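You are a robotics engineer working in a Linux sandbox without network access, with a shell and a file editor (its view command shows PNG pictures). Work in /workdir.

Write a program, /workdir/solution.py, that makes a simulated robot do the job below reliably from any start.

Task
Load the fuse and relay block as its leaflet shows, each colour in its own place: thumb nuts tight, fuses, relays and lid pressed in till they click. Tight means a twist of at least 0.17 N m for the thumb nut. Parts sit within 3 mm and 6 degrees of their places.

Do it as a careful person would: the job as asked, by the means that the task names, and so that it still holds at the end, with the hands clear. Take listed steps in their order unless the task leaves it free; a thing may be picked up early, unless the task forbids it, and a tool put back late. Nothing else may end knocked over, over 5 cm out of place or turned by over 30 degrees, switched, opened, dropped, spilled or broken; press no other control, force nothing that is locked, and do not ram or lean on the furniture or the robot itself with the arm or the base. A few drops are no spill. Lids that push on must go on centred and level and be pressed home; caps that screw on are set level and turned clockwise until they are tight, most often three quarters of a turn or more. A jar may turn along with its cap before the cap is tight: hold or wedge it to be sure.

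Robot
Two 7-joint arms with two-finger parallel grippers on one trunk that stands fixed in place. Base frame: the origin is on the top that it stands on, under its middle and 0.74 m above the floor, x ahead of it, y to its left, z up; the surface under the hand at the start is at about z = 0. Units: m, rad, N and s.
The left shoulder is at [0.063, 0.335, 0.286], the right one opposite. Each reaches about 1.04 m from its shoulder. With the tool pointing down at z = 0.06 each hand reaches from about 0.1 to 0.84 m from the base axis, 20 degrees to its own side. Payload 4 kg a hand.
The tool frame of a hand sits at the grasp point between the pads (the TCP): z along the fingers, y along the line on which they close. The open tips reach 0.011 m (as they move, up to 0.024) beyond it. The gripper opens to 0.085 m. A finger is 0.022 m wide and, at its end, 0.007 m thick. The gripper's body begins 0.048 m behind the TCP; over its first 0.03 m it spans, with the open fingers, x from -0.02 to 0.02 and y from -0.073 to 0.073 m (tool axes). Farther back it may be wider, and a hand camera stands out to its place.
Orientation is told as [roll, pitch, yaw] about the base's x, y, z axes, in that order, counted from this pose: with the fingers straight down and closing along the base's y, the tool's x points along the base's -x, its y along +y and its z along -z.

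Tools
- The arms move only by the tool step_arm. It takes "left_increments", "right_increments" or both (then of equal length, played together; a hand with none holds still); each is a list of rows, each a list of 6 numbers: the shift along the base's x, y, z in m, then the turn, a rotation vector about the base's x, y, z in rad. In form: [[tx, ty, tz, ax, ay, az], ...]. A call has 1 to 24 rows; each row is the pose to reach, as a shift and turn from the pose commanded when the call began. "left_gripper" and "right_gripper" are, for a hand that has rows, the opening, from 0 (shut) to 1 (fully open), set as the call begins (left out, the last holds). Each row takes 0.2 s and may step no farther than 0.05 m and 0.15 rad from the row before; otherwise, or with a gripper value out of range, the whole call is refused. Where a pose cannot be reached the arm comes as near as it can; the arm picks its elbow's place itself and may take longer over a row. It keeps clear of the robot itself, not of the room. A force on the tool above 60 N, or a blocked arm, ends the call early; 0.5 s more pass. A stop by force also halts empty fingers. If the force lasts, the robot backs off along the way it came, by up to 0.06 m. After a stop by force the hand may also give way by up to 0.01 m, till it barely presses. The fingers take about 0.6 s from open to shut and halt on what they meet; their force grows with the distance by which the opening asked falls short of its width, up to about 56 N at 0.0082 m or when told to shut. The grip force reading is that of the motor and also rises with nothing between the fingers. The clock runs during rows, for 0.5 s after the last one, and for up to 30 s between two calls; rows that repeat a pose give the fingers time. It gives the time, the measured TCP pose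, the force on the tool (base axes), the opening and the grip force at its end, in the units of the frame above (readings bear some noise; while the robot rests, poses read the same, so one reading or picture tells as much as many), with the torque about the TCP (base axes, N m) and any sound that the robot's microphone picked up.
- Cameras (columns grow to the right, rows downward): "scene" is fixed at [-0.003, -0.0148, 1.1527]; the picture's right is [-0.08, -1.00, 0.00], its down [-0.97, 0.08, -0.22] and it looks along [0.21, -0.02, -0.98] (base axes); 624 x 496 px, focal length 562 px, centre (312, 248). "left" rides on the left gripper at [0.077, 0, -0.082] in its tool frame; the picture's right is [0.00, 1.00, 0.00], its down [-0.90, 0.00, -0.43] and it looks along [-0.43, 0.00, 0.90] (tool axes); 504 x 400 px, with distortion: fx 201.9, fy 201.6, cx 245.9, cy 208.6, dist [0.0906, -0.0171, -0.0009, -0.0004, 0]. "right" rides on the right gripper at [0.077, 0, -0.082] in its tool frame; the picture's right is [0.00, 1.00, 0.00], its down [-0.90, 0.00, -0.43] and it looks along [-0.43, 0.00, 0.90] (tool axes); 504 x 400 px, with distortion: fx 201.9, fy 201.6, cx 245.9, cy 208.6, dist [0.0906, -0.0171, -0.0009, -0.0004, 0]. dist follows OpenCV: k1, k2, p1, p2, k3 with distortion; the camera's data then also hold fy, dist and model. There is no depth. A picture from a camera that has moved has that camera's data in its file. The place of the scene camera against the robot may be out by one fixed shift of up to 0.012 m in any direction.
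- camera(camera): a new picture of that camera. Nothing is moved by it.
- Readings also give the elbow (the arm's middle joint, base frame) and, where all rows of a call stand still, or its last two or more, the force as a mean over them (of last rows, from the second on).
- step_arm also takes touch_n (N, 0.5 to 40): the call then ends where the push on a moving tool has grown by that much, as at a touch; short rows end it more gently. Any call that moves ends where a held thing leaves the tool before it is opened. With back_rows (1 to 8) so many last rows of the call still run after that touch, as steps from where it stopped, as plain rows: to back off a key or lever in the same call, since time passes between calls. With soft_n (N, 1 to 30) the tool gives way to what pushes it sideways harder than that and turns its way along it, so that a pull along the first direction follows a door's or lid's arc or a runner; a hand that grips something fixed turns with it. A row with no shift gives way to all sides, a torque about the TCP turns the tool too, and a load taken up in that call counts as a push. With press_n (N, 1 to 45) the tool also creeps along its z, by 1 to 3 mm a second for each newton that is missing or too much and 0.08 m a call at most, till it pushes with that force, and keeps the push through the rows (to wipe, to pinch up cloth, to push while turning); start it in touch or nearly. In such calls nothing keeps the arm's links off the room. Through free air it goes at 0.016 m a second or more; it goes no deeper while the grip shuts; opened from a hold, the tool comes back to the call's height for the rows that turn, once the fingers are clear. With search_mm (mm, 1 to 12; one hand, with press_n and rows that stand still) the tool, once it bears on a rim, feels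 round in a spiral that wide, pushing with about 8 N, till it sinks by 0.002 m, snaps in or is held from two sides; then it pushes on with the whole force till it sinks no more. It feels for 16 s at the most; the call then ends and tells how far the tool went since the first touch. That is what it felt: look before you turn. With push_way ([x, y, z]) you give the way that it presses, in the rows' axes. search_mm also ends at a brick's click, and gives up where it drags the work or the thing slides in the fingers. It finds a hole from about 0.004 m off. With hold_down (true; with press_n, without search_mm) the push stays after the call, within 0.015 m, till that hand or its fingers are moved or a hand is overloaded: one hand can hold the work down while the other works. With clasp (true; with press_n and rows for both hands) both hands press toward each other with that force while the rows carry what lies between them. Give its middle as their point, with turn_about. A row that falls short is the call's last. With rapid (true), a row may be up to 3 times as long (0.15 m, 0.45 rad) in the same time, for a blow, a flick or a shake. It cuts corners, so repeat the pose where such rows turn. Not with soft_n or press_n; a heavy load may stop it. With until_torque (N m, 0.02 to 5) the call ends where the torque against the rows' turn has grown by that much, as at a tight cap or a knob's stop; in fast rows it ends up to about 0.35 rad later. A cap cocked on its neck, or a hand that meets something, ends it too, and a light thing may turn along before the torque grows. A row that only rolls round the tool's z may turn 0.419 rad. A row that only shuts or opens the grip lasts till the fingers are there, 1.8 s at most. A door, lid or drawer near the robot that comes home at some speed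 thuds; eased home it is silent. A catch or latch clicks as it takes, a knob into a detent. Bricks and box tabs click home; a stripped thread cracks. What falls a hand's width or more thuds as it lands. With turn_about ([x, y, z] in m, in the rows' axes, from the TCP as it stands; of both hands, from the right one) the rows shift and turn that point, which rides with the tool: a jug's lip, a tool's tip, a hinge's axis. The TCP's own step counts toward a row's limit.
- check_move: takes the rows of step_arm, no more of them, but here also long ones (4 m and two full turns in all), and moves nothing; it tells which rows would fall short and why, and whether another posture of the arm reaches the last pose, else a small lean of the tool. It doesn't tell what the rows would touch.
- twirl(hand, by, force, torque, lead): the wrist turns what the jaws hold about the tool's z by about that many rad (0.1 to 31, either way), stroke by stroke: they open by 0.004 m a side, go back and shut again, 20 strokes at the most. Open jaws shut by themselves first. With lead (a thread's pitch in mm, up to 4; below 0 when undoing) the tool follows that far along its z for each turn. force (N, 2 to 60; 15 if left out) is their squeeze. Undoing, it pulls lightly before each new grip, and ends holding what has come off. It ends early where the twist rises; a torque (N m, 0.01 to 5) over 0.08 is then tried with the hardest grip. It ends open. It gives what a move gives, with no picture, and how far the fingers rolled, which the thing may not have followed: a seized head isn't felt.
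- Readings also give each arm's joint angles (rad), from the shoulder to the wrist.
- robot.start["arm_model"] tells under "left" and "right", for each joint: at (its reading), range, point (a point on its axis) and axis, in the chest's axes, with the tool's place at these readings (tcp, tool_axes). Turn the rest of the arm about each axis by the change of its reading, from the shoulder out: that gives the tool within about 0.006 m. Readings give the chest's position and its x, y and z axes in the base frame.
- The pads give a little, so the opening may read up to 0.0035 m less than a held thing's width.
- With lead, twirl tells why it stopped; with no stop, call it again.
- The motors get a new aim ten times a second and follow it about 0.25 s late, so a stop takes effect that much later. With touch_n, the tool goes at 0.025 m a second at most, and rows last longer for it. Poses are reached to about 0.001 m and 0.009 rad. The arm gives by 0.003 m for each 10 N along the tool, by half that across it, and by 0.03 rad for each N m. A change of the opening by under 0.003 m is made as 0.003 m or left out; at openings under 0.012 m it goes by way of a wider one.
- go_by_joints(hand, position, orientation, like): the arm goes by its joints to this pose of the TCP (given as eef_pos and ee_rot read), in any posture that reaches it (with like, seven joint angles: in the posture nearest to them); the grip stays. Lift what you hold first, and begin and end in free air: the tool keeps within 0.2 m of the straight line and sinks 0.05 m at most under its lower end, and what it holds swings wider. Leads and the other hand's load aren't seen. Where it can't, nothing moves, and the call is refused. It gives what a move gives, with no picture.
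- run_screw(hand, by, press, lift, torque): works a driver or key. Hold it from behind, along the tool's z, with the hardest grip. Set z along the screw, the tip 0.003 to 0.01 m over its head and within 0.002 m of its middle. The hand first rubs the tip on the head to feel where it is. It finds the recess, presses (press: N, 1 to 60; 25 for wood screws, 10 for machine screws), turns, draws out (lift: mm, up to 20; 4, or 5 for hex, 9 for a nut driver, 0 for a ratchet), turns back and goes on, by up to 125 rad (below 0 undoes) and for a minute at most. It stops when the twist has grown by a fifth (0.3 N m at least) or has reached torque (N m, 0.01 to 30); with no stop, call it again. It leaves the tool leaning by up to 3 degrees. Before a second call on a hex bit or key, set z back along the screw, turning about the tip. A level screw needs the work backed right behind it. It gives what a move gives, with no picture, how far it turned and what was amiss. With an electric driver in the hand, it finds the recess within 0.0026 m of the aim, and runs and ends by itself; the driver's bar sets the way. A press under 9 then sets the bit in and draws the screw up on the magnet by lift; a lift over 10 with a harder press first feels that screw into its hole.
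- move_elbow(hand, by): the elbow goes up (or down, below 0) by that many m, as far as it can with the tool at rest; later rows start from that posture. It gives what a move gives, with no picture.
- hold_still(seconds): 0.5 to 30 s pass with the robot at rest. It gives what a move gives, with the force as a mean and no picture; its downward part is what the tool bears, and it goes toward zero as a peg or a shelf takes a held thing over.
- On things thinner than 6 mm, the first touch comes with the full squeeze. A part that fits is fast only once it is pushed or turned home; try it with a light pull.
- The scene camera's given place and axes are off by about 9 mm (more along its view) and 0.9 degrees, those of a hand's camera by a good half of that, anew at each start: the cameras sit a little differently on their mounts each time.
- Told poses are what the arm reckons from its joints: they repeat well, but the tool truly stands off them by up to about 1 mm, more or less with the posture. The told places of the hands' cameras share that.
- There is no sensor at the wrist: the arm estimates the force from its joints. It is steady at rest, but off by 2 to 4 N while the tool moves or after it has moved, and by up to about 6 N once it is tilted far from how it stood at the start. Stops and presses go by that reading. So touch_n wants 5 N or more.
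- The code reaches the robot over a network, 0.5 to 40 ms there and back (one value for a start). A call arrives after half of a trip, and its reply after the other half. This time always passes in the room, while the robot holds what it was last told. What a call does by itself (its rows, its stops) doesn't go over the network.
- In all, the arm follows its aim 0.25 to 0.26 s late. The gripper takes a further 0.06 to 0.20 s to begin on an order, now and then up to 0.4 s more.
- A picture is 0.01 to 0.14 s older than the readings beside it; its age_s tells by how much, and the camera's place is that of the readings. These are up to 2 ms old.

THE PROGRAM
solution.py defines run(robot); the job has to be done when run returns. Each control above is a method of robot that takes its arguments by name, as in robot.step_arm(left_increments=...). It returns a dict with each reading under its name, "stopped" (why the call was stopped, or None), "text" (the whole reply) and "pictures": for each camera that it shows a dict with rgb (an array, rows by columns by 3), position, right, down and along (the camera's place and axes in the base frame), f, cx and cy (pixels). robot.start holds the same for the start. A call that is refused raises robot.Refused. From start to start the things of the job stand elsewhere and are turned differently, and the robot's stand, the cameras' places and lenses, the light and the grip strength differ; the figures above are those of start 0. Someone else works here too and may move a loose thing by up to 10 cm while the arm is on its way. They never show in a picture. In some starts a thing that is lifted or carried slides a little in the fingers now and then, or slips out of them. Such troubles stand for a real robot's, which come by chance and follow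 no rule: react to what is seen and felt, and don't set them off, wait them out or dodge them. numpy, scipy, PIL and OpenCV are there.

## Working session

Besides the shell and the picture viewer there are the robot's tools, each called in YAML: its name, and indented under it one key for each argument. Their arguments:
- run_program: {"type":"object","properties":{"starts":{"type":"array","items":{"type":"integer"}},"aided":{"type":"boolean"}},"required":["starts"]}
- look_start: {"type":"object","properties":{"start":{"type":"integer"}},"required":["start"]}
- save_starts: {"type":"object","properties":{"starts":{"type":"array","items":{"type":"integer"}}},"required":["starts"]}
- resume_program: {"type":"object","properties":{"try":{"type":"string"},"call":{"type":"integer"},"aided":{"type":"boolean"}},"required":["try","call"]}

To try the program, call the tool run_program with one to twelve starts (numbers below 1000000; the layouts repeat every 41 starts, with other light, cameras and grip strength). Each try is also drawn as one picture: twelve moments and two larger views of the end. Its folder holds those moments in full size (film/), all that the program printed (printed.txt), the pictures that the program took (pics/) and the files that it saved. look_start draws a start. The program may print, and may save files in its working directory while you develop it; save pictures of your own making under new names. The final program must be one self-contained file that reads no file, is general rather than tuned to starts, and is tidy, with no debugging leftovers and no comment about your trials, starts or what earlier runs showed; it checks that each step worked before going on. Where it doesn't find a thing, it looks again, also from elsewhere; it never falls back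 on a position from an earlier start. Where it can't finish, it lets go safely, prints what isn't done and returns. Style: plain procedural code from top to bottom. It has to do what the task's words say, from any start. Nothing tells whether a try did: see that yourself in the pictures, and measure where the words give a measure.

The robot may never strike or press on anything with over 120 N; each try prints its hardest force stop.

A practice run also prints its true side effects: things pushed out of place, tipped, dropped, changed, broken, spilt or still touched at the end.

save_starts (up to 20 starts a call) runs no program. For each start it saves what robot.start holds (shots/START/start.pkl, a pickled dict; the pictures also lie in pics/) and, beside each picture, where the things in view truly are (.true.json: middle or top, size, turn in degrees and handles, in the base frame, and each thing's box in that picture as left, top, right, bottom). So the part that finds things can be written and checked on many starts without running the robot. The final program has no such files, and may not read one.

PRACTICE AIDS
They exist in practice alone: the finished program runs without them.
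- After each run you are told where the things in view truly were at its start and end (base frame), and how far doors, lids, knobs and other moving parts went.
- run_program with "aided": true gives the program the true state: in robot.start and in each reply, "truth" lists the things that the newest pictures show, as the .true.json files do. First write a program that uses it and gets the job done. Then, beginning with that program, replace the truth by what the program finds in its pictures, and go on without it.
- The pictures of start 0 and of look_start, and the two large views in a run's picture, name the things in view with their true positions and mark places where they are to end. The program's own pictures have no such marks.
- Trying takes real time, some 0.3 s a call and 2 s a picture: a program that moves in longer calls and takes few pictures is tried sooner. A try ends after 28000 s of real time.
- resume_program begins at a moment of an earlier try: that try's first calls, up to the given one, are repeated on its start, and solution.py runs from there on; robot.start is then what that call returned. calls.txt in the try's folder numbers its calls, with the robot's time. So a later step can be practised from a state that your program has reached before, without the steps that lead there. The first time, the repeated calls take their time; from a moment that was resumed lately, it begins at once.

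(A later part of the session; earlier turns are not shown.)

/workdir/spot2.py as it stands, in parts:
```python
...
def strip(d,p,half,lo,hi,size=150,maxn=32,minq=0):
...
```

run_program:
  starts: [1024,1025,1026,1027,1028,1029,1030,1031,1032,1033,1034,1035]

```text
start 1024: the program ran to its end; ended at 1830 s after 815 calls; force stops 0; side effects: none; picture: runs/060_start1024/film.png
truly, at the start (base frame, m): main fuse middle [0.441, 0.094, 0.007], turned -74.0 degrees; maxi fuse middle [0.145, -0.428, 0.005], turned -119.0 degrees; maxi fuse middle [0.39, -0.483, 0.005], turned 47.0 degrees; maxi fuse middle [0.309, -0.204, 0.005], turned -73.0 degrees; maxi fuse middle [0.144, -0.333, 0.005], turned -13.0 degrees; maxi fuse middle [0.428, -0.157, 0.005], turned -176.0 degrees; maxi fuse middle [0.246, -0.477, 0.005], turned -109.0 degrees; maxi fuse middle [0.561, -0.42, 0.005], turned -63.0 degrees; plug-in relay middle [0.623, -0.301, 0.011], turned -155.0 degrees; plug-in relay middle [0.49, -0.147, 0.011], turned 92.0 degrees; plug-in relay middle [0.642, -0.385, 0.011], turned 93.0 degrees; plug-in relay middle [0.314, -0.511, 0.011], turned 92.0 degrees; thumb nut middle [0.185, 0.431, 0.013], turned -114.0 degrees; thumb nut middle [0.19, 0.301, 0.013], turned 172.0 degrees; fuse block lid middle [0.397, 0.373, 0.036], turned 5.0 degrees; fuse block leaflet middle [0.624, -0.04, 0.133], turned -90.0 degrees
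truly, at the end (base frame, m): maxi fuse middle [0.32, 0.005, 0.042], turned 90.0 degrees; maxi fuse middle [0.32, -0.023, 0.042], turned 90.0 degrees; maxi fuse middle [0.274, -0.023, 0.042], turned 90.0 degrees; maxi fuse middle [0.274, 0.033, 0.041], turned -90.0 degrees; maxi fuse middle [0.274, 0.061, 0.042], turned -90.0 degrees; maxi fuse middle [0.274, 0.005, 0.041], turned -90.0 degrees; plug-in relay middle [0.325, -0.13, 0.046], turned -90.0 degrees; plug-in relay middle [0.276, -0.13, 0.046], turned -90.0 degrees; plug-in relay middle [0.325, -0.08, 0.046], turned -90.0 degrees; plug-in relay middle [0.276, -0.08, 0.046], turned -90.0 degrees; plug-in relay middle [0.374, -0.079, 0.046], turned 90.0 degrees; plug-in relay middle [0.374, -0.13, 0.046], turned -90.0 degrees; thumb nut middle [0.377, -0.014, 0.066], turned 152.0 degrees; thumb nut middle [0.377, 0.037, 0.066], turned 72.0 degrees; fuse block lid middle [0.325, -0.04, 0.072], turned -90.0 degrees; fuse board middle [0.298, -0.34, 0.009], turned -90.0 degrees
The block is loaded and its lid is on.

start 1025: the program ran to its end; ended at 2267 s after 1082 calls; force stops 0; side effects: none; picture: runs/060_start1025/film.png
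truly, at the start (base frame, m): main fuse middle [0.191, 0.16, 0.007], turned -92.0 degrees; maxi fuse middle [0.336, -0.247, 0.005], turned -104.0 degrees; maxi fuse middle [0.381, -0.243, 0.005], turned -26.0 degrees; maxi fuse middle [0.287, -0.231, 0.012], turned -17.0 degrees; maxi fuse middle [0.142, -0.028, 0.005], turned 160.0 degrees; maxi fuse middle [0.301, -0.565, 0.005], turned -152.0 degrees; maxi fuse middle [0.053, -0.45, 0.005], turned -35.0 degrees; maxi fuse middle [0.417, -0.147, 0.005], turned 164.0 degrees; maxi fuse middle [0.432, -0.214, 0.005], turned 139.0 degrees; plug-in relay middle [0.162, -0.214, 0.011], turned -172.0 degrees; plug-in relay middle [0.215, -0.24, 0.011], turned 1.0 degrees; plug-in relay middle [0.429, -0.084, 0.011], turned -87.0 degrees; plug-in relay middle [0.144, -0.127, 0.011], turned 146.0 degrees; plug-in relay middle [0.212, -0.601, 0.011], turned -110.0 degrees; plug-in relay middle [0.096, -0.218, 0.011], turned -91.0 degrees; thumb nut middle [0.105, 0.031, 0.013], turned 160.0 degrees
truly, at the end (base frame, m): main fuse middle [0.328, -0.039, 0.059], turned -90.0 degrees; maxi fuse middle [0.224, 0.011, 0.042], turned -90.0 degrees; maxi fuse middle [0.224, -0.017, 0.042], turned -90.0 degrees; maxi fuse middle [0.224, -0.045, 0.042], turned 90.0 degrees; maxi fuse middle [0.27, -0.017, 0.042], turned -90.0 degrees; maxi fuse middle [0.27, 0.011, 0.041], turned 90.0 degrees; maxi fuse middle [0.224, -0.073, 0.042], turned -90.0 degrees; maxi fuse middle [0.27, -0.045, 0.042], turned 90.0 degrees; maxi fuse middle [0.27, -0.073, 0.042], turned -90.0 degrees; plug-in relay middle [0.275, -0.18, 0.046], turned -90.0 degrees; plug-in relay middle [0.324, -0.13, 0.046], turned -90.0 degrees; plug-in relay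 middle [0.324, -0.18, 0.046], turned -90.0 degrees; plug-in relay middle [0.226, -0.13, 0.046], turned -90.0 degrees; plug-in relay middle [0.226, -0.18, 0.046], turned -90.0 degrees; plug-in relay middle [0.275, -0.13, 0.047], turned -90.0 degrees; thumb nut middle [0.327, -0.064, 0.066], turned -82.0 degrees
The block is loaded and its lid is on.

start 1026: the program ran to its end; ended at 1780 s after 806 calls; force stops 0; side effects: none; picture: runs/060_start1026/film.png
truly, at the start (base frame, m): main fuse middle [0.149, 0.383, 0.007], turned 170.0 degrees; maxi fuse middle [0.373, -0.432, 0.005], turned 92.0 degrees; maxi fuse middle [0.461, -0.119, 0.005], turned 20.0 degrees; maxi fuse middle [0.16, -0.089, 0.005], turned 176.0 degrees; maxi fuse middle [0.56, -0.358, 0.005], turned 158.0 degrees; maxi fuse middle [0.474, -0.181, 0.005], turned 103.0 degrees; maxi fuse middle [0.189, -0.294, 0.005], turned 155.0 degrees; maxi fuse middle [0.223, 0.015, 0.005], turned 59.0 degrees; maxi fuse middle [0.179, -0.151, 0.005], turned -10.0 degrees; plug-in relay middle [0.434, -0.523, 0.011], turned 153.0 degrees; plug-in relay middle [0.481, -0.038, 0.011], turned 102.0 degrees; plug-in relay middle [0.362, -0.187, 0.011], turned 45.0 degrees; plug-in relay middle [0.101, -0.233, 0.011], turned -145.0 degrees; plug-in relay middle [0.583, -0.291, 0.011], turned 72.0 degrees; thumb nut middle [0.218, 0.091, 0.013], turned -155.0 degrees; thumb nut middle [0.214, 0.18, 0.013], turned 31.0 degrees
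truly, at the end (base frame, m): main fuse middle [0.377, 0.012, 0.059], turned 90.0 degrees; maxi fuse middle [0.32, 0.005, 0.041], turned 90.0 degrees; maxi fuse middle [0.32, 0.061, 0.042], turned -90.0 degrees; maxi fuse middle [0.32, -0.023, 0.041], turned 90.0 degrees; maxi fuse middle [0.274, -0.023, 0.042], turned 90.0 degrees; maxi fuse middle [0.274, 0.033, 0.042], turned 90.0 degrees; maxi fuse middle [0.32, 0.033, 0.042], turned -90.0 degrees; maxi fuse middle [0.274, 0.061, 0.041], turned 90.0 degrees; maxi fuse middle [0.274, 0.005, 0.042], turned -90.0 degrees; plug-in relay middle [0.325, -0.13, 0.046], turned -90.0 degrees; plug-in relay middle [0.276, -0.13, 0.046], turned -90.0 degrees; plug-in relay middle [0.374, -0.13, 0.046], turned -90.0 degrees; plug-in relay middle [0.276, -0.08, 0.046], turned -90.0 degrees; plug-in relay middle [0.374, -0.08, 0.046], turned -90.0 degrees; plug-in relay middle [0.325, -0.08, 0.046], turned -90.0 degrees; thumb nut middle [0.377, 0.037, 0.066], turned 10.0 degrees
The block is loaded and its lid is on.

start 1027: the program ran to its end; ended at 1850 s after 830 calls; force stops 0; side effects: none; picture: runs/060_start1027/film.png
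truly, at the start (base frame, m): main fuse middle [0.132, 0.221, 0.007], turned -174.0 degrees; maxi fuse middle [0.094, -0.18, 0.005], turned 51.0 degrees; maxi fuse middle [0.569, -0.262, 0.005], turned -86.0 degrees; maxi fuse middle [0.202, -0.14, 0.005], turned 180.0 degrees; maxi fuse middle [0.079, -0.245, 0.005], turned 38.0 degrees; maxi fuse middle [0.453, -0.098, 0.005], turned 39.0 degrees; maxi fuse middle [0.111, 0.07, 0.005], turned 42.0 degrees; maxi fuse middle [0.393, -0.383, 0.005], turned -179.0 degrees; maxi fuse middle [0.207, -0.026, 0.005], turned -157.0 degrees; plug-in relay middle [0.142, -0.313, 0.011], turned 128.0 degrees; plug-in relay middle [0.461, -0.428, 0.011], turned -60.0 degrees; plug-in relay middle [0.46, 0.141, 0.011], turned -34.0 degrees; plug-in relay middle [0.202, -0.389, 0.011], turned 73.0 degrees; plug-in relay middle [0.275, -0.394, 0.011], turned -155.0 degrees; plug-in relay middle [0.472, -0.029, 0.011], turned 136.0 degrees; thumb nut middle [0.45, 0.309, 0.013], turned -1.0 degrees
truly, at the end (base frame, m): main fuse middle [0.376, 0.111, 0.059], turned 90.0 degrees; maxi fuse middle [0.274, 0.161, 0.042], turned -90.0 degrees; maxi fuse middle [0.274, 0.133, 0.041], turned -90.0 degrees; maxi fuse middle [0.32, 0.077, 0.041], turned -90.0 degrees; maxi fuse middle [0.32, 0.133, 0.042], turned -90.0 degrees; maxi fuse middle [0.32, 0.161, 0.042], turned -90.0 degrees; maxi fuse middle [0.274, 0.077, 0.042], turned -90.0 degrees; maxi fuse middle [0.32, 0.105, 0.041], turned -90.0 degrees; maxi fuse middle [0.274, 0.105, 0.041], turned -90.0 degrees; plug-in relay middle [0.325, -0.03, 0.046], turned -90.0 degrees; plug-in relay middle [0.374, 0.02, 0.046], turned -90.0 degrees; plug-in relay middle [0.325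, 0.02, 0.046], turned -90.0 degrees; plug-in relay middle [0.276, 0.02, 0.046], turned -90.0 degrees; plug-in relay middle [0.276, -0.03, 0.046], turned -90.0 degrees; plug-in relay middle [0.374, -0.029, 0.046], turned -90.0 degrees; thumb nut middle [0.377, 0.137, 0.066], turned 124.0 degrees
The block is loaded and its lid is on.

start 1028: the program ran to its end; ended at 1852 s after 810 calls; force stops 1, the hardest at 60 N; side effects: none; picture: runs/060_start1028/film.png
truly, at the start (base frame, m): main fuse middle [0.261, 0.543, 0.007], turned -28.0 degrees; maxi fuse middle [0.468, 0.053, 0.005], turned -8.0 degrees; maxi fuse middle [0.097, 0.048, 0.005], turned -102.0 degrees; maxi fuse middle [0.431, 0.164, 0.005], turned 11.0 degrees; maxi fuse middle [0.306, -0.34, 0.005], turned 22.0 degrees; maxi fuse middle [0.356, -0.273, 0.005], turned -132.0 degrees; maxi fuse middle [0.175, 0.247, 0.005], turned 7.0 degrees; maxi fuse middle [0.6, -0.11, 0.005], turned -87.0 degrees; plug-in relay middle [0.491, -0.332, 0.011], turned -15.0 degrees; plug-in relay middle [0.62, -0.162, 0.011], turned -86.0 degrees; plug-in relay middle [0.2, 0.048, 0.011], turned 7.0 degrees; plug-in relay middle [0.497, -0.26, 0.011], turned 98.0 degrees; plug-in relay middle [0.118, -0.082, 0.011], turned 174.0 degrees; thumb nut middle [0.123, 0.228, 0.013], turned -34.0 degrees; thumb nut middle [0.183, 0.386, 0.013], turned 50.0 degrees; fuse block lid middle [0.443, 0.512, 0.036], turned -91.0 degrees
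truly, at the end (base frame, m): main fuse middle [0.378, 0.211, 0.059], turned 90.0 degrees; maxi fuse middle [0.32, 0.205, 0.042], turned -90.0 degrees; maxi fuse middle [0.274, 0.233, 0.041], turned -90.0 degrees; maxi fuse middle [0.32, 0.177, 0.042], turned -90.0 degrees; maxi fuse middle [0.32, 0.233, 0.042], turned -90.0 degrees; maxi fuse middle [0.32, 0.261, 0.042], turned -90.0 degrees; maxi fuse middle [0.274, 0.177, 0.042], turned -90.0 degrees; maxi fuse middle [0.274, 0.261, 0.041], turned -90.0 degrees; maxi fuse middle [0.274, 0.205, 0.041], turned -90.0 degrees; plug-in relay middle [0.325, 0.07, 0.046], turned -90.0 degrees; plug-in relay middle [0.374, 0.12, 0.046], turned -90.0 degrees; plug-in relay middle [0.325, 0.12, 0.046], turned -90.0 degrees; plug-in relay middle [0.276, 0.12, 0.046], turned -90.0 degrees; plug-in relay middle [0.276, 0.07, 0.046], turned -90.0 degrees; plug-in relay middle [0.374, 0.07, 0.046], turned -90.0 degrees; thumb nut middle [0.377, 0.236, 0.066], turned -95.0 degrees
The block is loaded and its lid is on.

start 1029: the program ran to its end; ended at 2077 s after 922 calls; force stops 0; side effects: none; picture: runs/060_start1029/film.png
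truly, at the start (base frame, m): main fuse middle [0.364, 0.37, 0.007], turned 150.0 degrees; maxi fuse middle [0.057, -0.134, 0.005], turned -100.0 degrees; maxi fuse middle [0.157, 0.062, 0.005], turned 10.0 degrees; maxi fuse middle [0.195, -0.107, 0.005], turned 179.0 degrees; maxi fuse middle [0.342, -0.34, 0.005], turned 12.0 degrees; maxi fuse middle [0.191, -0.027, 0.005], turned -136.0 degrees; maxi fuse middle [0.477, -0.289, 0.005], turned 5.0 degrees; maxi fuse middle [0.456, 0.107, 0.005], turned 50.0 degrees; maxi fuse middle [0.483, 0.034, 0.005], turned -120.0 degrees; plug-in relay middle [0.377, -0.28, 0.011], turned 103.0 degrees; plug-in relay middle [0.555, -0.142, 0.011], turned 58.0 degrees; plug-in relay middle [0.274, 0.001, 0.011], turned -110.0 degrees; plug-in relay middle [0.154, 0.152, 0.011], turned 42.0 degrees; plug-in relay middle [0.1, -0.022, 0.011], turned 41.0 degrees; plug-in relay middle [0.423, -0.017, 0.011], turned 4.0 degrees; thumb nut middle [0.141, 0.263, 0.013], turned 43.0 degrees
truly, at the end (base frame, m): main fuse middle [0.378, 0.212, 0.059], turned 90.0 degrees; maxi fuse middle [0.32, 0.205, 0.041], turned -90.0 degrees; maxi fuse middle [0.32, 0.261, 0.042], turned -90.0 degrees; maxi fuse middle [0.274, 0.205, 0.041], turned -90.0 degrees; maxi fuse middle [0.32, 0.233, 0.042], turned -90.0 degrees; maxi fuse middle [0.274, 0.233, 0.042], turned -90.0 degrees; maxi fuse middle [0.274, 0.177, 0.042], turned -90.0 degrees; maxi fuse middle [0.274, 0.261, 0.042], turned -90.0 degrees; maxi fuse middle [0.32, 0.177, 0.041], turned -90.0 degrees; plug-in relay middle [0.325, 0.07, 0.047], turned -90.0 degrees; plug-in relay middle [0.276, 0.07, 0.046], turned -90.0 degrees; plug-in relay middle [0.325, 0.12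, 0.046], turned -90.0 degrees; plug-in relay middle [0.276, 0.12, 0.047], turned -90.0 degrees; plug-in relay middle [0.374, 0.12, 0.046], turned -90.0 degrees; plug-in relay middle [0.374, 0.07, 0.046], turned -90.0 degrees; thumb nut middle [0.377, 0.186, 0.066], turned -53.0 degrees
The block is loaded and its lid is on.

start 1030: the program ran to its end; ended at 1714 s after 768 calls; force stops 0; side effects: none; picture: runs/060_start1030/film.png
truly, at the start (base frame, m): main fuse middle [0.229, 0.112, 0.007], turned -22.0 degrees; maxi fuse middle [0.239, -0.48, 0.005], turned -9.0 degrees; maxi fuse middle [0.599, -0.411, 0.005], turned -154.0 degrees; maxi fuse middle [0.187, -0.316, 0.005], turned 63.0 degrees; maxi fuse middle [0.201, -0.204, 0.005], turned 87.0 degrees; maxi fuse middle [0.135, -0.394, 0.005], turned -109.0 degrees; maxi fuse middle [0.5, -0.051, 0.005], turned 28.0 degrees; maxi fuse middle [0.373, -0.518, 0.005], turned 17.0 degrees; maxi fuse middle [0.298, -0.495, 0.005], turned 24.0 degrees; plug-in relay middle [0.433, -0.209, 0.011], turned 149.0 degrees; plug-in relay middle [0.127, -0.129, 0.011], turned -8.0 degrees; plug-in relay middle [0.605, -0.32, 0.011], turned 82.0 degrees; plug-in relay middle [0.188, -0.129, 0.011], turned 55.0 degrees; plug-in relay middle [0.473, -0.522, 0.011], turned -117.0 degrees; plug-in relay middle [0.181, -0.467, 0.011], turned -90.0 degrees; thumb nut middle [0.126, 0.256, 0.013], turned 65.0 degrees
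truly, at the end (base frame, m): main fuse middle [0.377, 0.011, 0.059], turned -91.0 degrees; maxi fuse middle [0.274, 0.061, 0.042], turned 90.0 degrees; maxi fuse middle [0.274, 0.033, 0.042], turned -90.0 degrees; maxi fuse middle [0.274, 0.005, 0.042], turned -90.0 degrees; maxi fuse middle [0.274, -0.023, 0.042], turned -90.0 degrees; maxi fuse middle [0.32, 0.061, 0.042], turned -90.0 degrees; maxi fuse middle [0.32, 0.033, 0.041], turned -90.0 degrees; maxi fuse middle [0.32, 0.005, 0.042], turned 90.0 degrees; maxi fuse middle [0.32, -0.023, 0.041], turned -90.0 degrees; plug-in relay middle [0.276, -0.08, 0.046], turned -90.0 degrees; plug-in relay middle [0.374, -0.08, 0.046], turned -90.0 degrees; plug-in relay middle [0.374, -0.13, 0.046], turned -90.0 degrees; plug-in relay middle [0.325, -0.13, 0.046], turned -90.0 degrees; plug-in relay middle [0.276, -0.13, 0.046], turned -90.0 degrees; plug-in relay middle [0.325, -0.08, 0.046], turned -90.0 degrees; thumb nut middle [0.377, -0.014, 0.066], turned 87.0 degrees
The block is loaded and its lid is on.

start 1031: the program ran to its end; ended at 1810 s after 839 calls; force stops 0; side effects: none; picture: runs/060_start1031/film.png
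truly, at the start (base frame, m): main fuse middle [0.38, 0.232, 0.007], turned -75.0 degrees; maxi fuse middle [0.186, -0.209, 0.005], turned 146.0 degrees; maxi fuse middle [0.482, -0.431, 0.005], turned 16.0 degrees; maxi fuse middle [0.164, -0.375, 0.005], turned -83.0 degrees; maxi fuse middle [0.189, -0.128, 0.005], turned -140.0 degrees; maxi fuse middle [0.434, -0.162, 0.005], turned 153.0 degrees; maxi fuse middle [0.126, -0.271, 0.005], turned -110.0 degrees; maxi fuse middle [0.444, 0.011, 0.005], turned -96.0 degrees; maxi fuse middle [0.391, -0.476, 0.005], turned -50.0 degrees; plug-in relay middle [0.178, -0.03, 0.011], turned 126.0 degrees; plug-in relay middle [0.576, -0.382, 0.011], turned 152.0 degrees; plug-in relay middle [0.375, -0.128, 0.011], turned -81.0 degrees; plug-in relay middle [0.577, -0.233, 0.011], turned -19.0 degrees; plug-in relay middle [0.615, -0.297, 0.011], turned 91.0 degrees; plug-in relay middle [0.456, -0.097, 0.011], turned 24.0 degrees; thumb nut middle [0.233, 0.24, 0.013], turned 178.0 degrees
truly, at the end (base frame, m): main fuse middle [0.377, 0.062, 0.059], turned 90.0 degrees; maxi fuse middle [0.32, 0.055, 0.042], turned -90.0 degrees; maxi fuse middle [0.274, 0.083, 0.042], turned 90.0 degrees; maxi fuse middle [0.32, 0.027, 0.042], turned 90.0 degrees; maxi fuse middle [0.274, 0.027, 0.042], turned -90.0 degrees; maxi fuse middle [0.32, 0.111, 0.042], turned -90.0 degrees; maxi fuse middle [0.32, 0.083, 0.042], turned -90.0 degrees; maxi fuse middle [0.274, 0.111, 0.042], turned -90.0 degrees; maxi fuse middle [0.274, 0.055, 0.042], turned 90.0 degrees; plug-in relay middle [0.276, -0.03, 0.046], turned -90.0 degrees; plug-in relay middle [0.276, -0.08, 0.046], turned -90.0 degrees; plug-in relay middle [0.325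, -0.03, 0.046], turned -90.0 degrees; plug-in relay middle [0.325, -0.08, 0.046], turned -90.0 degrees; plug-in relay middle [0.374, -0.03, 0.046], turned -90.0 degrees; plug-in relay middle [0.374, -0.08, 0.046], turned -90.0 degrees; thumb nut middle [0.377, 0.036, 0.066], turned -51.0 degrees
The block is loaded and its lid is on.

start 1032: the program ran to its end; ended at 1980 s after 868 calls; force stops 0; side effects: none; picture: runs/060_start1032/film.png
truly, at the start (base frame, m): main fuse middle [0.22, 0.462, 0.007], turned 110.0 degrees; maxi fuse middle [0.187, -0.093, 0.005], turned -10.0 degrees; maxi fuse middle [0.137, 0.109, 0.005], turned 110.0 degrees; maxi fuse middle [0.211, 0.091, 0.005], turned -174.0 degrees; maxi fuse middle [0.094, -0.164, 0.005], turned 115.0 degrees; maxi fuse middle [0.547, -0.281, 0.005], turned 83.0 degrees; maxi fuse middle [0.228, 0.002, 0.005], turned -90.0 degrees; maxi fuse middle [0.563, -0.246, 0.005], turned -47.0 degrees; maxi fuse middle [0.206, 0.253, 0.005], turned 18.0 degrees; plug-in relay middle [0.464, 0.061, 0.011], turned -95.0 degrees; plug-in relay middle [0.455, -0.001, 0.011], turned 151.0 degrees; plug-in relay middle [0.593, -0.143, 0.011], turned 32.0 degrees; plug-in relay middle [0.417, -0.078, 0.025], turned -90.0 degrees; plug-in relay middle [0.399, -0.291, 0.011], turned -142.0 degrees; plug-in relay middle [0.329, -0.314, 0.011], turned -109.0 degrees; thumb nut middle [0.449, 0.191, 0.013], turned 173.0 degrees
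truly, at the end (base frame, m): main fuse middle [0.378, 0.212, 0.059], turned -90.0 degrees; maxi fuse middle [0.32, 0.205, 0.041], turned -90.0 degrees; maxi fuse middle [0.32, 0.261, 0.041], turned -90.0 degrees; maxi fuse middle [0.32, 0.177, 0.042], turned -90.0 degrees; maxi fuse middle [0.274, 0.177, 0.042], turned -90.0 degrees; maxi fuse middle [0.274, 0.233, 0.042], turned -90.0 degrees; maxi fuse middle [0.32, 0.233, 0.042], turned -90.0 degrees; maxi fuse middle [0.274, 0.261, 0.041], turned -90.0 degrees; maxi fuse middle [0.274, 0.205, 0.041], turned -90.0 degrees; plug-in relay middle [0.276, 0.12, 0.046], turned -90.0 degrees; plug-in relay middle [0.276, 0.07, 0.046], turned -90.0 degrees; plug-in relay middle [0.325, 0.12, 0.046], turned -90.0 degrees; plug-in relay middle [0.325, 0.07, 0.046], turned -90.0 degrees; plug-in relay middle [0.374, 0.121, 0.046], turned -90.0 degrees; plug-in relay middle [0.374, 0.071, 0.046], turned -90.0 degrees; thumb nut middle [0.377, 0.237, 0.066], turned -174.0 degrees
The block is loaded and its lid is on.

start 1033: the program ran to its end; ended at 1906 s after 857 calls; force stops 0; side effects: none; picture: runs/060_start1033/film.png
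truly, at the start (base frame, m): main fuse middle [0.468, 0.031, 0.007], turned 167.0 degrees; maxi fuse middle [0.65, -0.382, 0.005], turned -110.0 degrees; maxi fuse middle [0.144, -0.287, 0.005], turned -112.0 degrees; maxi fuse middle [0.481, -0.164, 0.005], turned -59.0 degrees; maxi fuse middle [0.161, -0.052, 0.005], turned 177.0 degrees; maxi fuse middle [0.132, -0.208, 0.005], turned -58.0 degrees; maxi fuse middle [0.303, -0.466, 0.005], turned -30.0 degrees; maxi fuse middle [0.17, -0.108, 0.005], turned -167.0 degrees; maxi fuse middle [0.264, -0.185, 0.005], turned 156.0 degrees; plug-in relay middle [0.23, -0.513, 0.011], turned -93.0 degrees; plug-in relay middle [0.311, -0.52, 0.011], turned -95.0 degrees; plug-in relay middle [0.156, -0.389, 0.011], turned -66.0 degrees; plug-in relay middle [0.421, -0.179, 0.011], turned -140.0 degrees; plug-in relay middle [0.456, -0.093, 0.011], turned -168.0 degrees; plug-in relay middle [0.483, -0.48, 0.011], turned -133.0 degrees; thumb nut middle [0.274, 0.386, 0.013], turned 113.0 degrees
truly, at the end (base frame, m): main fuse middle [0.378, 0.011, 0.059], turned 90.0 degrees; maxi fuse middle [0.32, 0.005, 0.041], turned 90.0 degrees; maxi fuse middle [0.32, 0.061, 0.042], turned -90.0 degrees; maxi fuse middle [0.32, -0.023, 0.042], turned 90.0 degrees; maxi fuse middle [0.274, -0.023, 0.041], turned -90.0 degrees; maxi fuse middle [0.274, 0.033, 0.042], turned -90.0 degrees; maxi fuse middle [0.32, 0.033, 0.042], turned 90.0 degrees; maxi fuse middle [0.274, 0.061, 0.041], turned -90.0 degrees; maxi fuse middle [0.274, 0.005, 0.042], turned 90.0 degrees; plug-in relay middle [0.325, -0.13, 0.046], turned -90.0 degrees; plug-in relay middle [0.276, -0.13, 0.046], turned -90.0 degrees; plug-in relay middle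 [0.325, -0.08, 0.046], turned -90.0 degrees; plug-in relay middle [0.276, -0.08, 0.046], turned -90.0 degrees; plug-in relay middle [0.374, -0.08, 0.046], turned -90.0 degrees; plug-in relay middle [0.374, -0.13, 0.046], turned 90.0 degrees; thumb nut middle [0.377, -0.014, 0.066], turned 74.0 degrees
The block is loaded and its lid is on.

start 1034: the program ran to its end; ended at 1838 s after 838 calls; force stops 0; side effects: none; picture: runs/060_start1034/film.png
truly, at the start (base frame, m): main fuse middle [0.153, 0.197, 0.007], turned -95.0 degrees; maxi fuse middle [0.325, -0.289, 0.005], turned -4.0 degrees; maxi fuse middle [0.47, 0.004, 0.005], turned 114.0 degrees; maxi fuse middle [0.098, 0.051, 0.005], turned -84.0 degrees; maxi fuse middle [0.453, 0.171, 0.005], turned -131.0 degrees; maxi fuse middle [0.221, -0.023, 0.005], turned 132.0 degrees; maxi fuse middle [0.195, -0.096, 0.005], turned 26.0 degrees; maxi fuse middle [0.166, 0.083, 0.005], turned 129.0 degrees; maxi fuse middle [0.16, -0.042, 0.005], turned -166.0 degrees; plug-in relay middle [0.403, 0.005, 0.011], turned -167.0 degrees; plug-in relay middle [0.64, -0.132, 0.011], turned -85.0 degrees; plug-in relay middle [0.236, -0.307, 0.011], turned 176.0 degrees; plug-in relay middle [0.567, -0.14, 0.011], turned -173.0 degrees; thumb nut middle [0.108, 0.526, 0.013], turned -111.0 degrees; thumb nut middle [0.168, 0.276, 0.013], turned 8.0 degrees; fuse block lid middle [0.356, 0.495, 0.036], turned -79.0 degrees
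truly, at the end (base frame, m): maxi fuse middle [0.274, 0.261, 0.041], turned -90.0 degrees; maxi fuse middle [0.274, 0.233, 0.042], turned -90.0 degrees; maxi fuse middle [0.274, 0.205, 0.041], turned -90.0 degrees; maxi fuse middle [0.32, 0.233, 0.041], turned -90.0 degrees; maxi fuse middle [0.32, 0.261, 0.042], turned -90.0 degrees; maxi fuse middle [0.274, 0.177, 0.042], turned -90.0 degrees; maxi fuse middle [0.32, 0.205, 0.042], turned -90.0 degrees; maxi fuse middle [0.32, 0.177, 0.042], turned -90.0 degrees; plug-in relay middle [0.276, 0.12, 0.046], turned -90.0 degrees; plug-in relay middle [0.374, 0.12, 0.046], turned -90.0 degrees; plug-in relay middle [0.374, 0.07, 0.046], turned -90.0 degrees; plug-in relay middle [0.325, 0.07, 0.047], turned -90.0 degrees; plug-in relay middle [0.276, 0.07, 0.046], turned -90.0 degrees; plug-in relay middle [0.325, 0.12, 0.047], turned -90.0 degrees; thumb nut middle [0.377, 0.186, 0.066], turned -33.0 degrees; thumb nut middle [0.377, 0.237, 0.066], turned -21.0 degrees
The block is loaded and its lid is on.

start 1035: the program ran to its end; ended at 1804 s after 800 calls; force stops 0; side effects: none; picture: runs/060_start1035/film.png
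truly, at the start (base frame, m): main fuse middle [0.128, 0.198, 0.007], turned 4.0 degrees; maxi fuse middle [0.559, -0.106, 0.005], turned -156.0 degrees; maxi fuse middle [0.156, -0.067, 0.005], turned -20.0 degrees; maxi fuse middle [0.494, 0.004, 0.005], turned 15.0 degrees; maxi fuse middle [0.218, 0.005, 0.005], turned 28.0 degrees; maxi fuse middle [0.131, -0.223, 0.005], turned -76.0 degrees; maxi fuse middle [0.385, -0.281, 0.005], turned 141.0 degrees; maxi fuse middle [0.31, -0.272, 0.005], turned 110.0 degrees; maxi fuse middle [0.243, -0.293, 0.005], turned 46.0 degrees; plug-in relay middle [0.455, -0.304, 0.011], turned 123.0 degrees; plug-in relay middle [0.479, 0.096, 0.011], turned -115.0 degrees; plug-in relay middle [0.43, 0.026, 0.011], turned -146.0 degrees; plug-in relay middle [0.183, 0.142, 0.011], turned -56.0 degrees; plug-in relay middle [0.638, -0.126, 0.011], turned -11.0 degrees; plug-in relay middle [0.527, -0.174, 0.011], turned -66.0 degrees; thumb nut middle [0.43, 0.168, 0.013], turned -150.0 degrees
truly, at the end (base frame, m): main fuse middle [0.377, 0.212, 0.059], turned 90.0 degrees; maxi fuse middle [0.274, 0.261, 0.042], turned -90.0 degrees; maxi fuse middle [0.274, 0.233, 0.042], turned -90.0 degrees; maxi fuse middle [0.274, 0.205, 0.042], turned -90.0 degrees; maxi fuse middle [0.274, 0.177, 0.041], turned -90.0 degrees; maxi fuse middle [0.32, 0.261, 0.042], turned -90.0 degrees; maxi fuse middle [0.32, 0.233, 0.041], turned -90.0 degrees; maxi fuse middle [0.32, 0.205, 0.043], turned -90.0 degrees; maxi fuse middle [0.32, 0.177, 0.041], turned -90.0 degrees; plug-in relay middle [0.325, 0.07, 0.046], turned -90.0 degrees; plug-in relay middle [0.276, 0.07, 0.046], turned -90.0 degrees; plug-in relay middle [0.325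, 0.12, 0.047], turned -90.0 degrees; plug-in relay middle [0.276, 0.12, 0.046], turned -90.0 degrees; plug-in relay middle [0.374, 0.12, 0.046], turned -90.0 degrees; plug-in relay middle [0.374, 0.07, 0.046], turned 90.0 degrees; thumb nut middle [0.377, 0.236, 0.066], turned -162.0 degrees
The block is loaded and its lid is on.
```

```bash
cd /workdir; cat colchk.py; ls runs/060_start1024 runs/060_start1024/film; ls runs/060_start1024/pics | tail -6
```

```text
import sys,glob,json,re,numpy as np,cv2
import solution as S
FU=['green','blue','red','yellow','red','green','yellow','blue']; RE=['black','purple','purple','teal','teal','black']
def colour_at(d,p,names):
    fs=[f for f in glob.glob('runs/%s/pics/*.json'%d) if 'scene' not in f and int(re.search(r'pics/(\d+)_',f).group(1))<135]
    votes={n:0 for n in names}
    for f in fs:
        j=json.load(open(f)); 
        v=dict(name='x',told=(np.array(j['position']),np.array([j['right'],j['down'],j['along']]).T),focal=np.array([j['f'],j.get('fy',j['f'])]),centre=np.array([j['cx'],j['cy']]),dist=np.array(j['dist']))
        if (p-v['told'][0])@v['told'][1][:,2]<.05: continue
        pts=S.plane((p,np.eye(3)),.012,.012,.002); px=S.project(v,pts)
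        if px.min()<0 or px[...,0].max()>503 or px[...,1].max()>240: continue
        im=CACHE.setdefault(f,None)
        if im is None: im=CACHE[f]=cv2.imread(f[:-5]+'.png')[...,::-1].astype(np.float32)/117
        rgb=S.sample(im,px); h,s,l=S.tints(rgb)
        for n in names: votes[n]+=((l<.5)&(s<.3)).mean()*.5 if n=='black' else (S.of_hue(n,h)*(s>.4)).mean()
    return max(votes,key=votes.get)
for line in sys.stdin:
    if not line.strip(): continue
    d,cy,fs,fe,rs,re_=[x.strip() for x in line.split('|')]; cy=float(cy); CACHE={}
    P=lambda s:[np.array([float(x) for x in t.split(',')])/1e3 for t in s.split()]
    out=[]
    for st,en,pk,want,names,z in((fs,fe,S.FUSE_POCKETS,FU,S.FUSE_COLOURS,.007),(rs,re_,S.RELAY_POCKETS,RE,S.RELAY_COLOURS,.016)):
        got=[colour_at(d,np.r_[p,z],names) for p in P(st)]
        k=[int(np.argmin(np.linalg.norm(np.array(pk)+[.325,cy/1e3]-p,axis=1))) for p in P(en)]
        err=max(np.linalg.norm(np.array(pk[i])+[.325,cy/1e3]-p) for i,p in zip(k,P(en)))
        w=[want[i] for i in k]
        out.append(('all %d match'%len(w) if got==w else 'start %s end %s'%(''.join(g[:2]+' ' for g in got),''.join(g[:2]+' ' for g in w)))+' (max off %.1f mm)'%(err*1e3))
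    print(d,*out,sep=' | ')
runs/060_start1024:
calls.txt
film
film.png
pics
printed.txt
solution.py

runs/060_start1024/film:
00_0s.png
01_37s.png
02_81s.png
03_122s.png
04_198s.png
05_371s.png
06_506s.png
07_807s.png
08_1110s.png
09_1367s.png
10_1602s.png
11_1830s.png
818_right.json
818_right.png
821_right.json
821_right.png
850_left.json
850_left.png
```

```bash
cd /workdir && cat > ordchk.py <<'F'
import sys,numpy as np, final_c as S
FU='green blue red yellow red green yellow blue'.split(); RE='black purple purple teal teal black'.split()
OF='red green yellow blue green blue red yellow'.split(); OR='teal black purple teal black purple'.split()
for line in sys.stdin:
    if not line.strip(): continue
    d,c,fe,re_=[x.strip() for x in line.split('|')]; P=lambda s:np.array([[float(x) for x in t.split(',')] for t in s.split()])/1e3
    c=P(c)[0]; out=[]
    for en,pk,want,order in((fe,S.FUSE_POCKETS,FU,OF),(re_,S.RELAY_POCKETS,RE,OR)):
        D=np.linalg.norm(np.array(pk)+c-P(en)[:,None],axis=2); k=D.argmin(1); it=iter(order)
        out.append('%d listed, colours %s, distinct %s, off<=%.1fmm'%(len(k),'ok' if all(want[i] in it for i in k) else 'WRONG',len(set(k))==len(k),D.min(1).max()*1e3))
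    print(d,*out,sep=' | ')
F
python3 ordchk.py <<'F'
1024|325,-40|320,5 320,-23 274,-23 274,33 274,61 274,5|325,-130 276,-130 325,-80 276,-80 374,-79 374,-130
1025|275,-90|224,11 224,-17 224,-45 270,-17 270,11 224,-73 270,-45 270,-73|275,-180 324,-130 324,-180 226,-130 226,-180 275,-130
1026|325,-40|320,5 320,61 320,-23 274,-23 274,33 320,33 274,61 274,5|325,-130 276,-130 374,-130 276,-80 374,-80 325,-80
1027|325,60|274,161 274,133 320,77 320,133 320,161 274,77 320,105 274,105|325,-30 374,20 325,20 276,20 276,-30 374,-29
1028|325,160|320,205 274,233 320,177 320,233 320,261 274,177 274,261 274,205|325,70 374,120 325,120 276,120 276,70 374,70
1029|325,160|320,205 320,261 274,205 320,233 274,233 274,177 274,261 320,177|325,70 276,70 325,120 276,120 374,120 374,70
1030|325,-40|274,61 274,33 274,5 274,-23 320,61 320,33 320,5 320,-23|276,-80 374,-80 374,-130 325,-130 276,-130 325,-80
1031|325,10|320,55 274,83 320,27 274,27 320,111 320,83 274,111 274,55|276,-30 276,-80 325,-30 325,-80 374,-30 374,-80
1032|325,160|320,205 320,261 320,177 274,177 274,233 320,233 274,261 274,205|276,120 276,70 325,120 325,70 374,121 374,71
1033|325,-40|320,5 320,61 320,-23 274,-23 274,33 320,33 274,61 274,5|325,-130 276,-130 325,-80 276,-80 374,-80 374,-130
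1034|325,160|274,261 274,233 274,205 320,233 320,261 274,177 320,205 320,177|276,120 374,120 374,70 325,70 276,70 325,120
1035|325,160|274,261 274,233 274,205 274,177 320,261 320,233 320,205 320,177|325,70 276,70 325,120 276,120 374,120 374,70
F
python3 - <<'F'
from PIL import Image, ImageDraw
import glob
fs=sorted(glob.glob('/workdir/runs/060_*/film.png'))
for n,grp in enumerate((fs[:6],fs[6:])):
    W=Image.new('RGB',(2*1030,3*400))
    for k,f in enumerate(grp):
        im=Image.open(f); t=Image.new('RGB',(1030,400)); t.paste(im.crop((66,600,574,1000)),(0,0)); t.paste(im.crop((706,600,1214,1000)),(510,0))
        ImageDraw.Draw(t).text((5,5),f.split('/')[-2],fill=(255,0,0)); W.paste(t,(k%2*1030,k//2*400))
    W.save('/workdir/v/end060_%d.png'%n)
F
```

```text
1024 | 6 listed, colours ok, distinct True, off<=0.0mm | 6 listed, colours ok, distinct True, off<=0.7mm
1025 | 8 listed, colours ok, distinct True, off<=0.0mm | 6 listed, colours ok, distinct True, off<=0.3mm
1026 | 8 listed, colours ok, distinct True, off<=0.0mm | 6 listed, colours ok, distinct True, off<=0.3mm
1027 | 8 listed, colours ok, distinct True, off<=0.0mm | 6 listed, colours ok, distinct True, off<=0.7mm
1028 | 8 listed, colours ok, distinct True, off<=0.0mm | 6 listed, colours ok, distinct True, off<=0.3mm
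1029 | 8 listed, colours ok, distinct True, off<=0.0mm | 6 listed, colours ok, distinct True, off<=0.3mm
1030 | 8 listed, colours ok, distinct True, off<=0.0mm | 6 listed, colours ok, distinct True, off<=0.3mm
1031 | 8 listed, colours ok, distinct True, off<=0.0mm | 6 listed, colours ok, distinct True, off<=0.3mm
1032 | 8 listed, colours ok, distinct True, off<=0.0mm | 6 listed, colours ok, distinct True, off<=0.7mm
1033 | 8 listed, colours ok, distinct True, off<=0.0mm | 6 listed, colours ok, distinct True, off<=0.3mm
1034 | 8 listed, colours ok, distinct True, off<=0.0mm | 6 listed, colours ok, distinct True, off<=0.3mm
1035 | 8 listed, colours ok, distinct True, off<=0.0mm | 6 listed, colours ok, distinct True, off<=0.3mm
```

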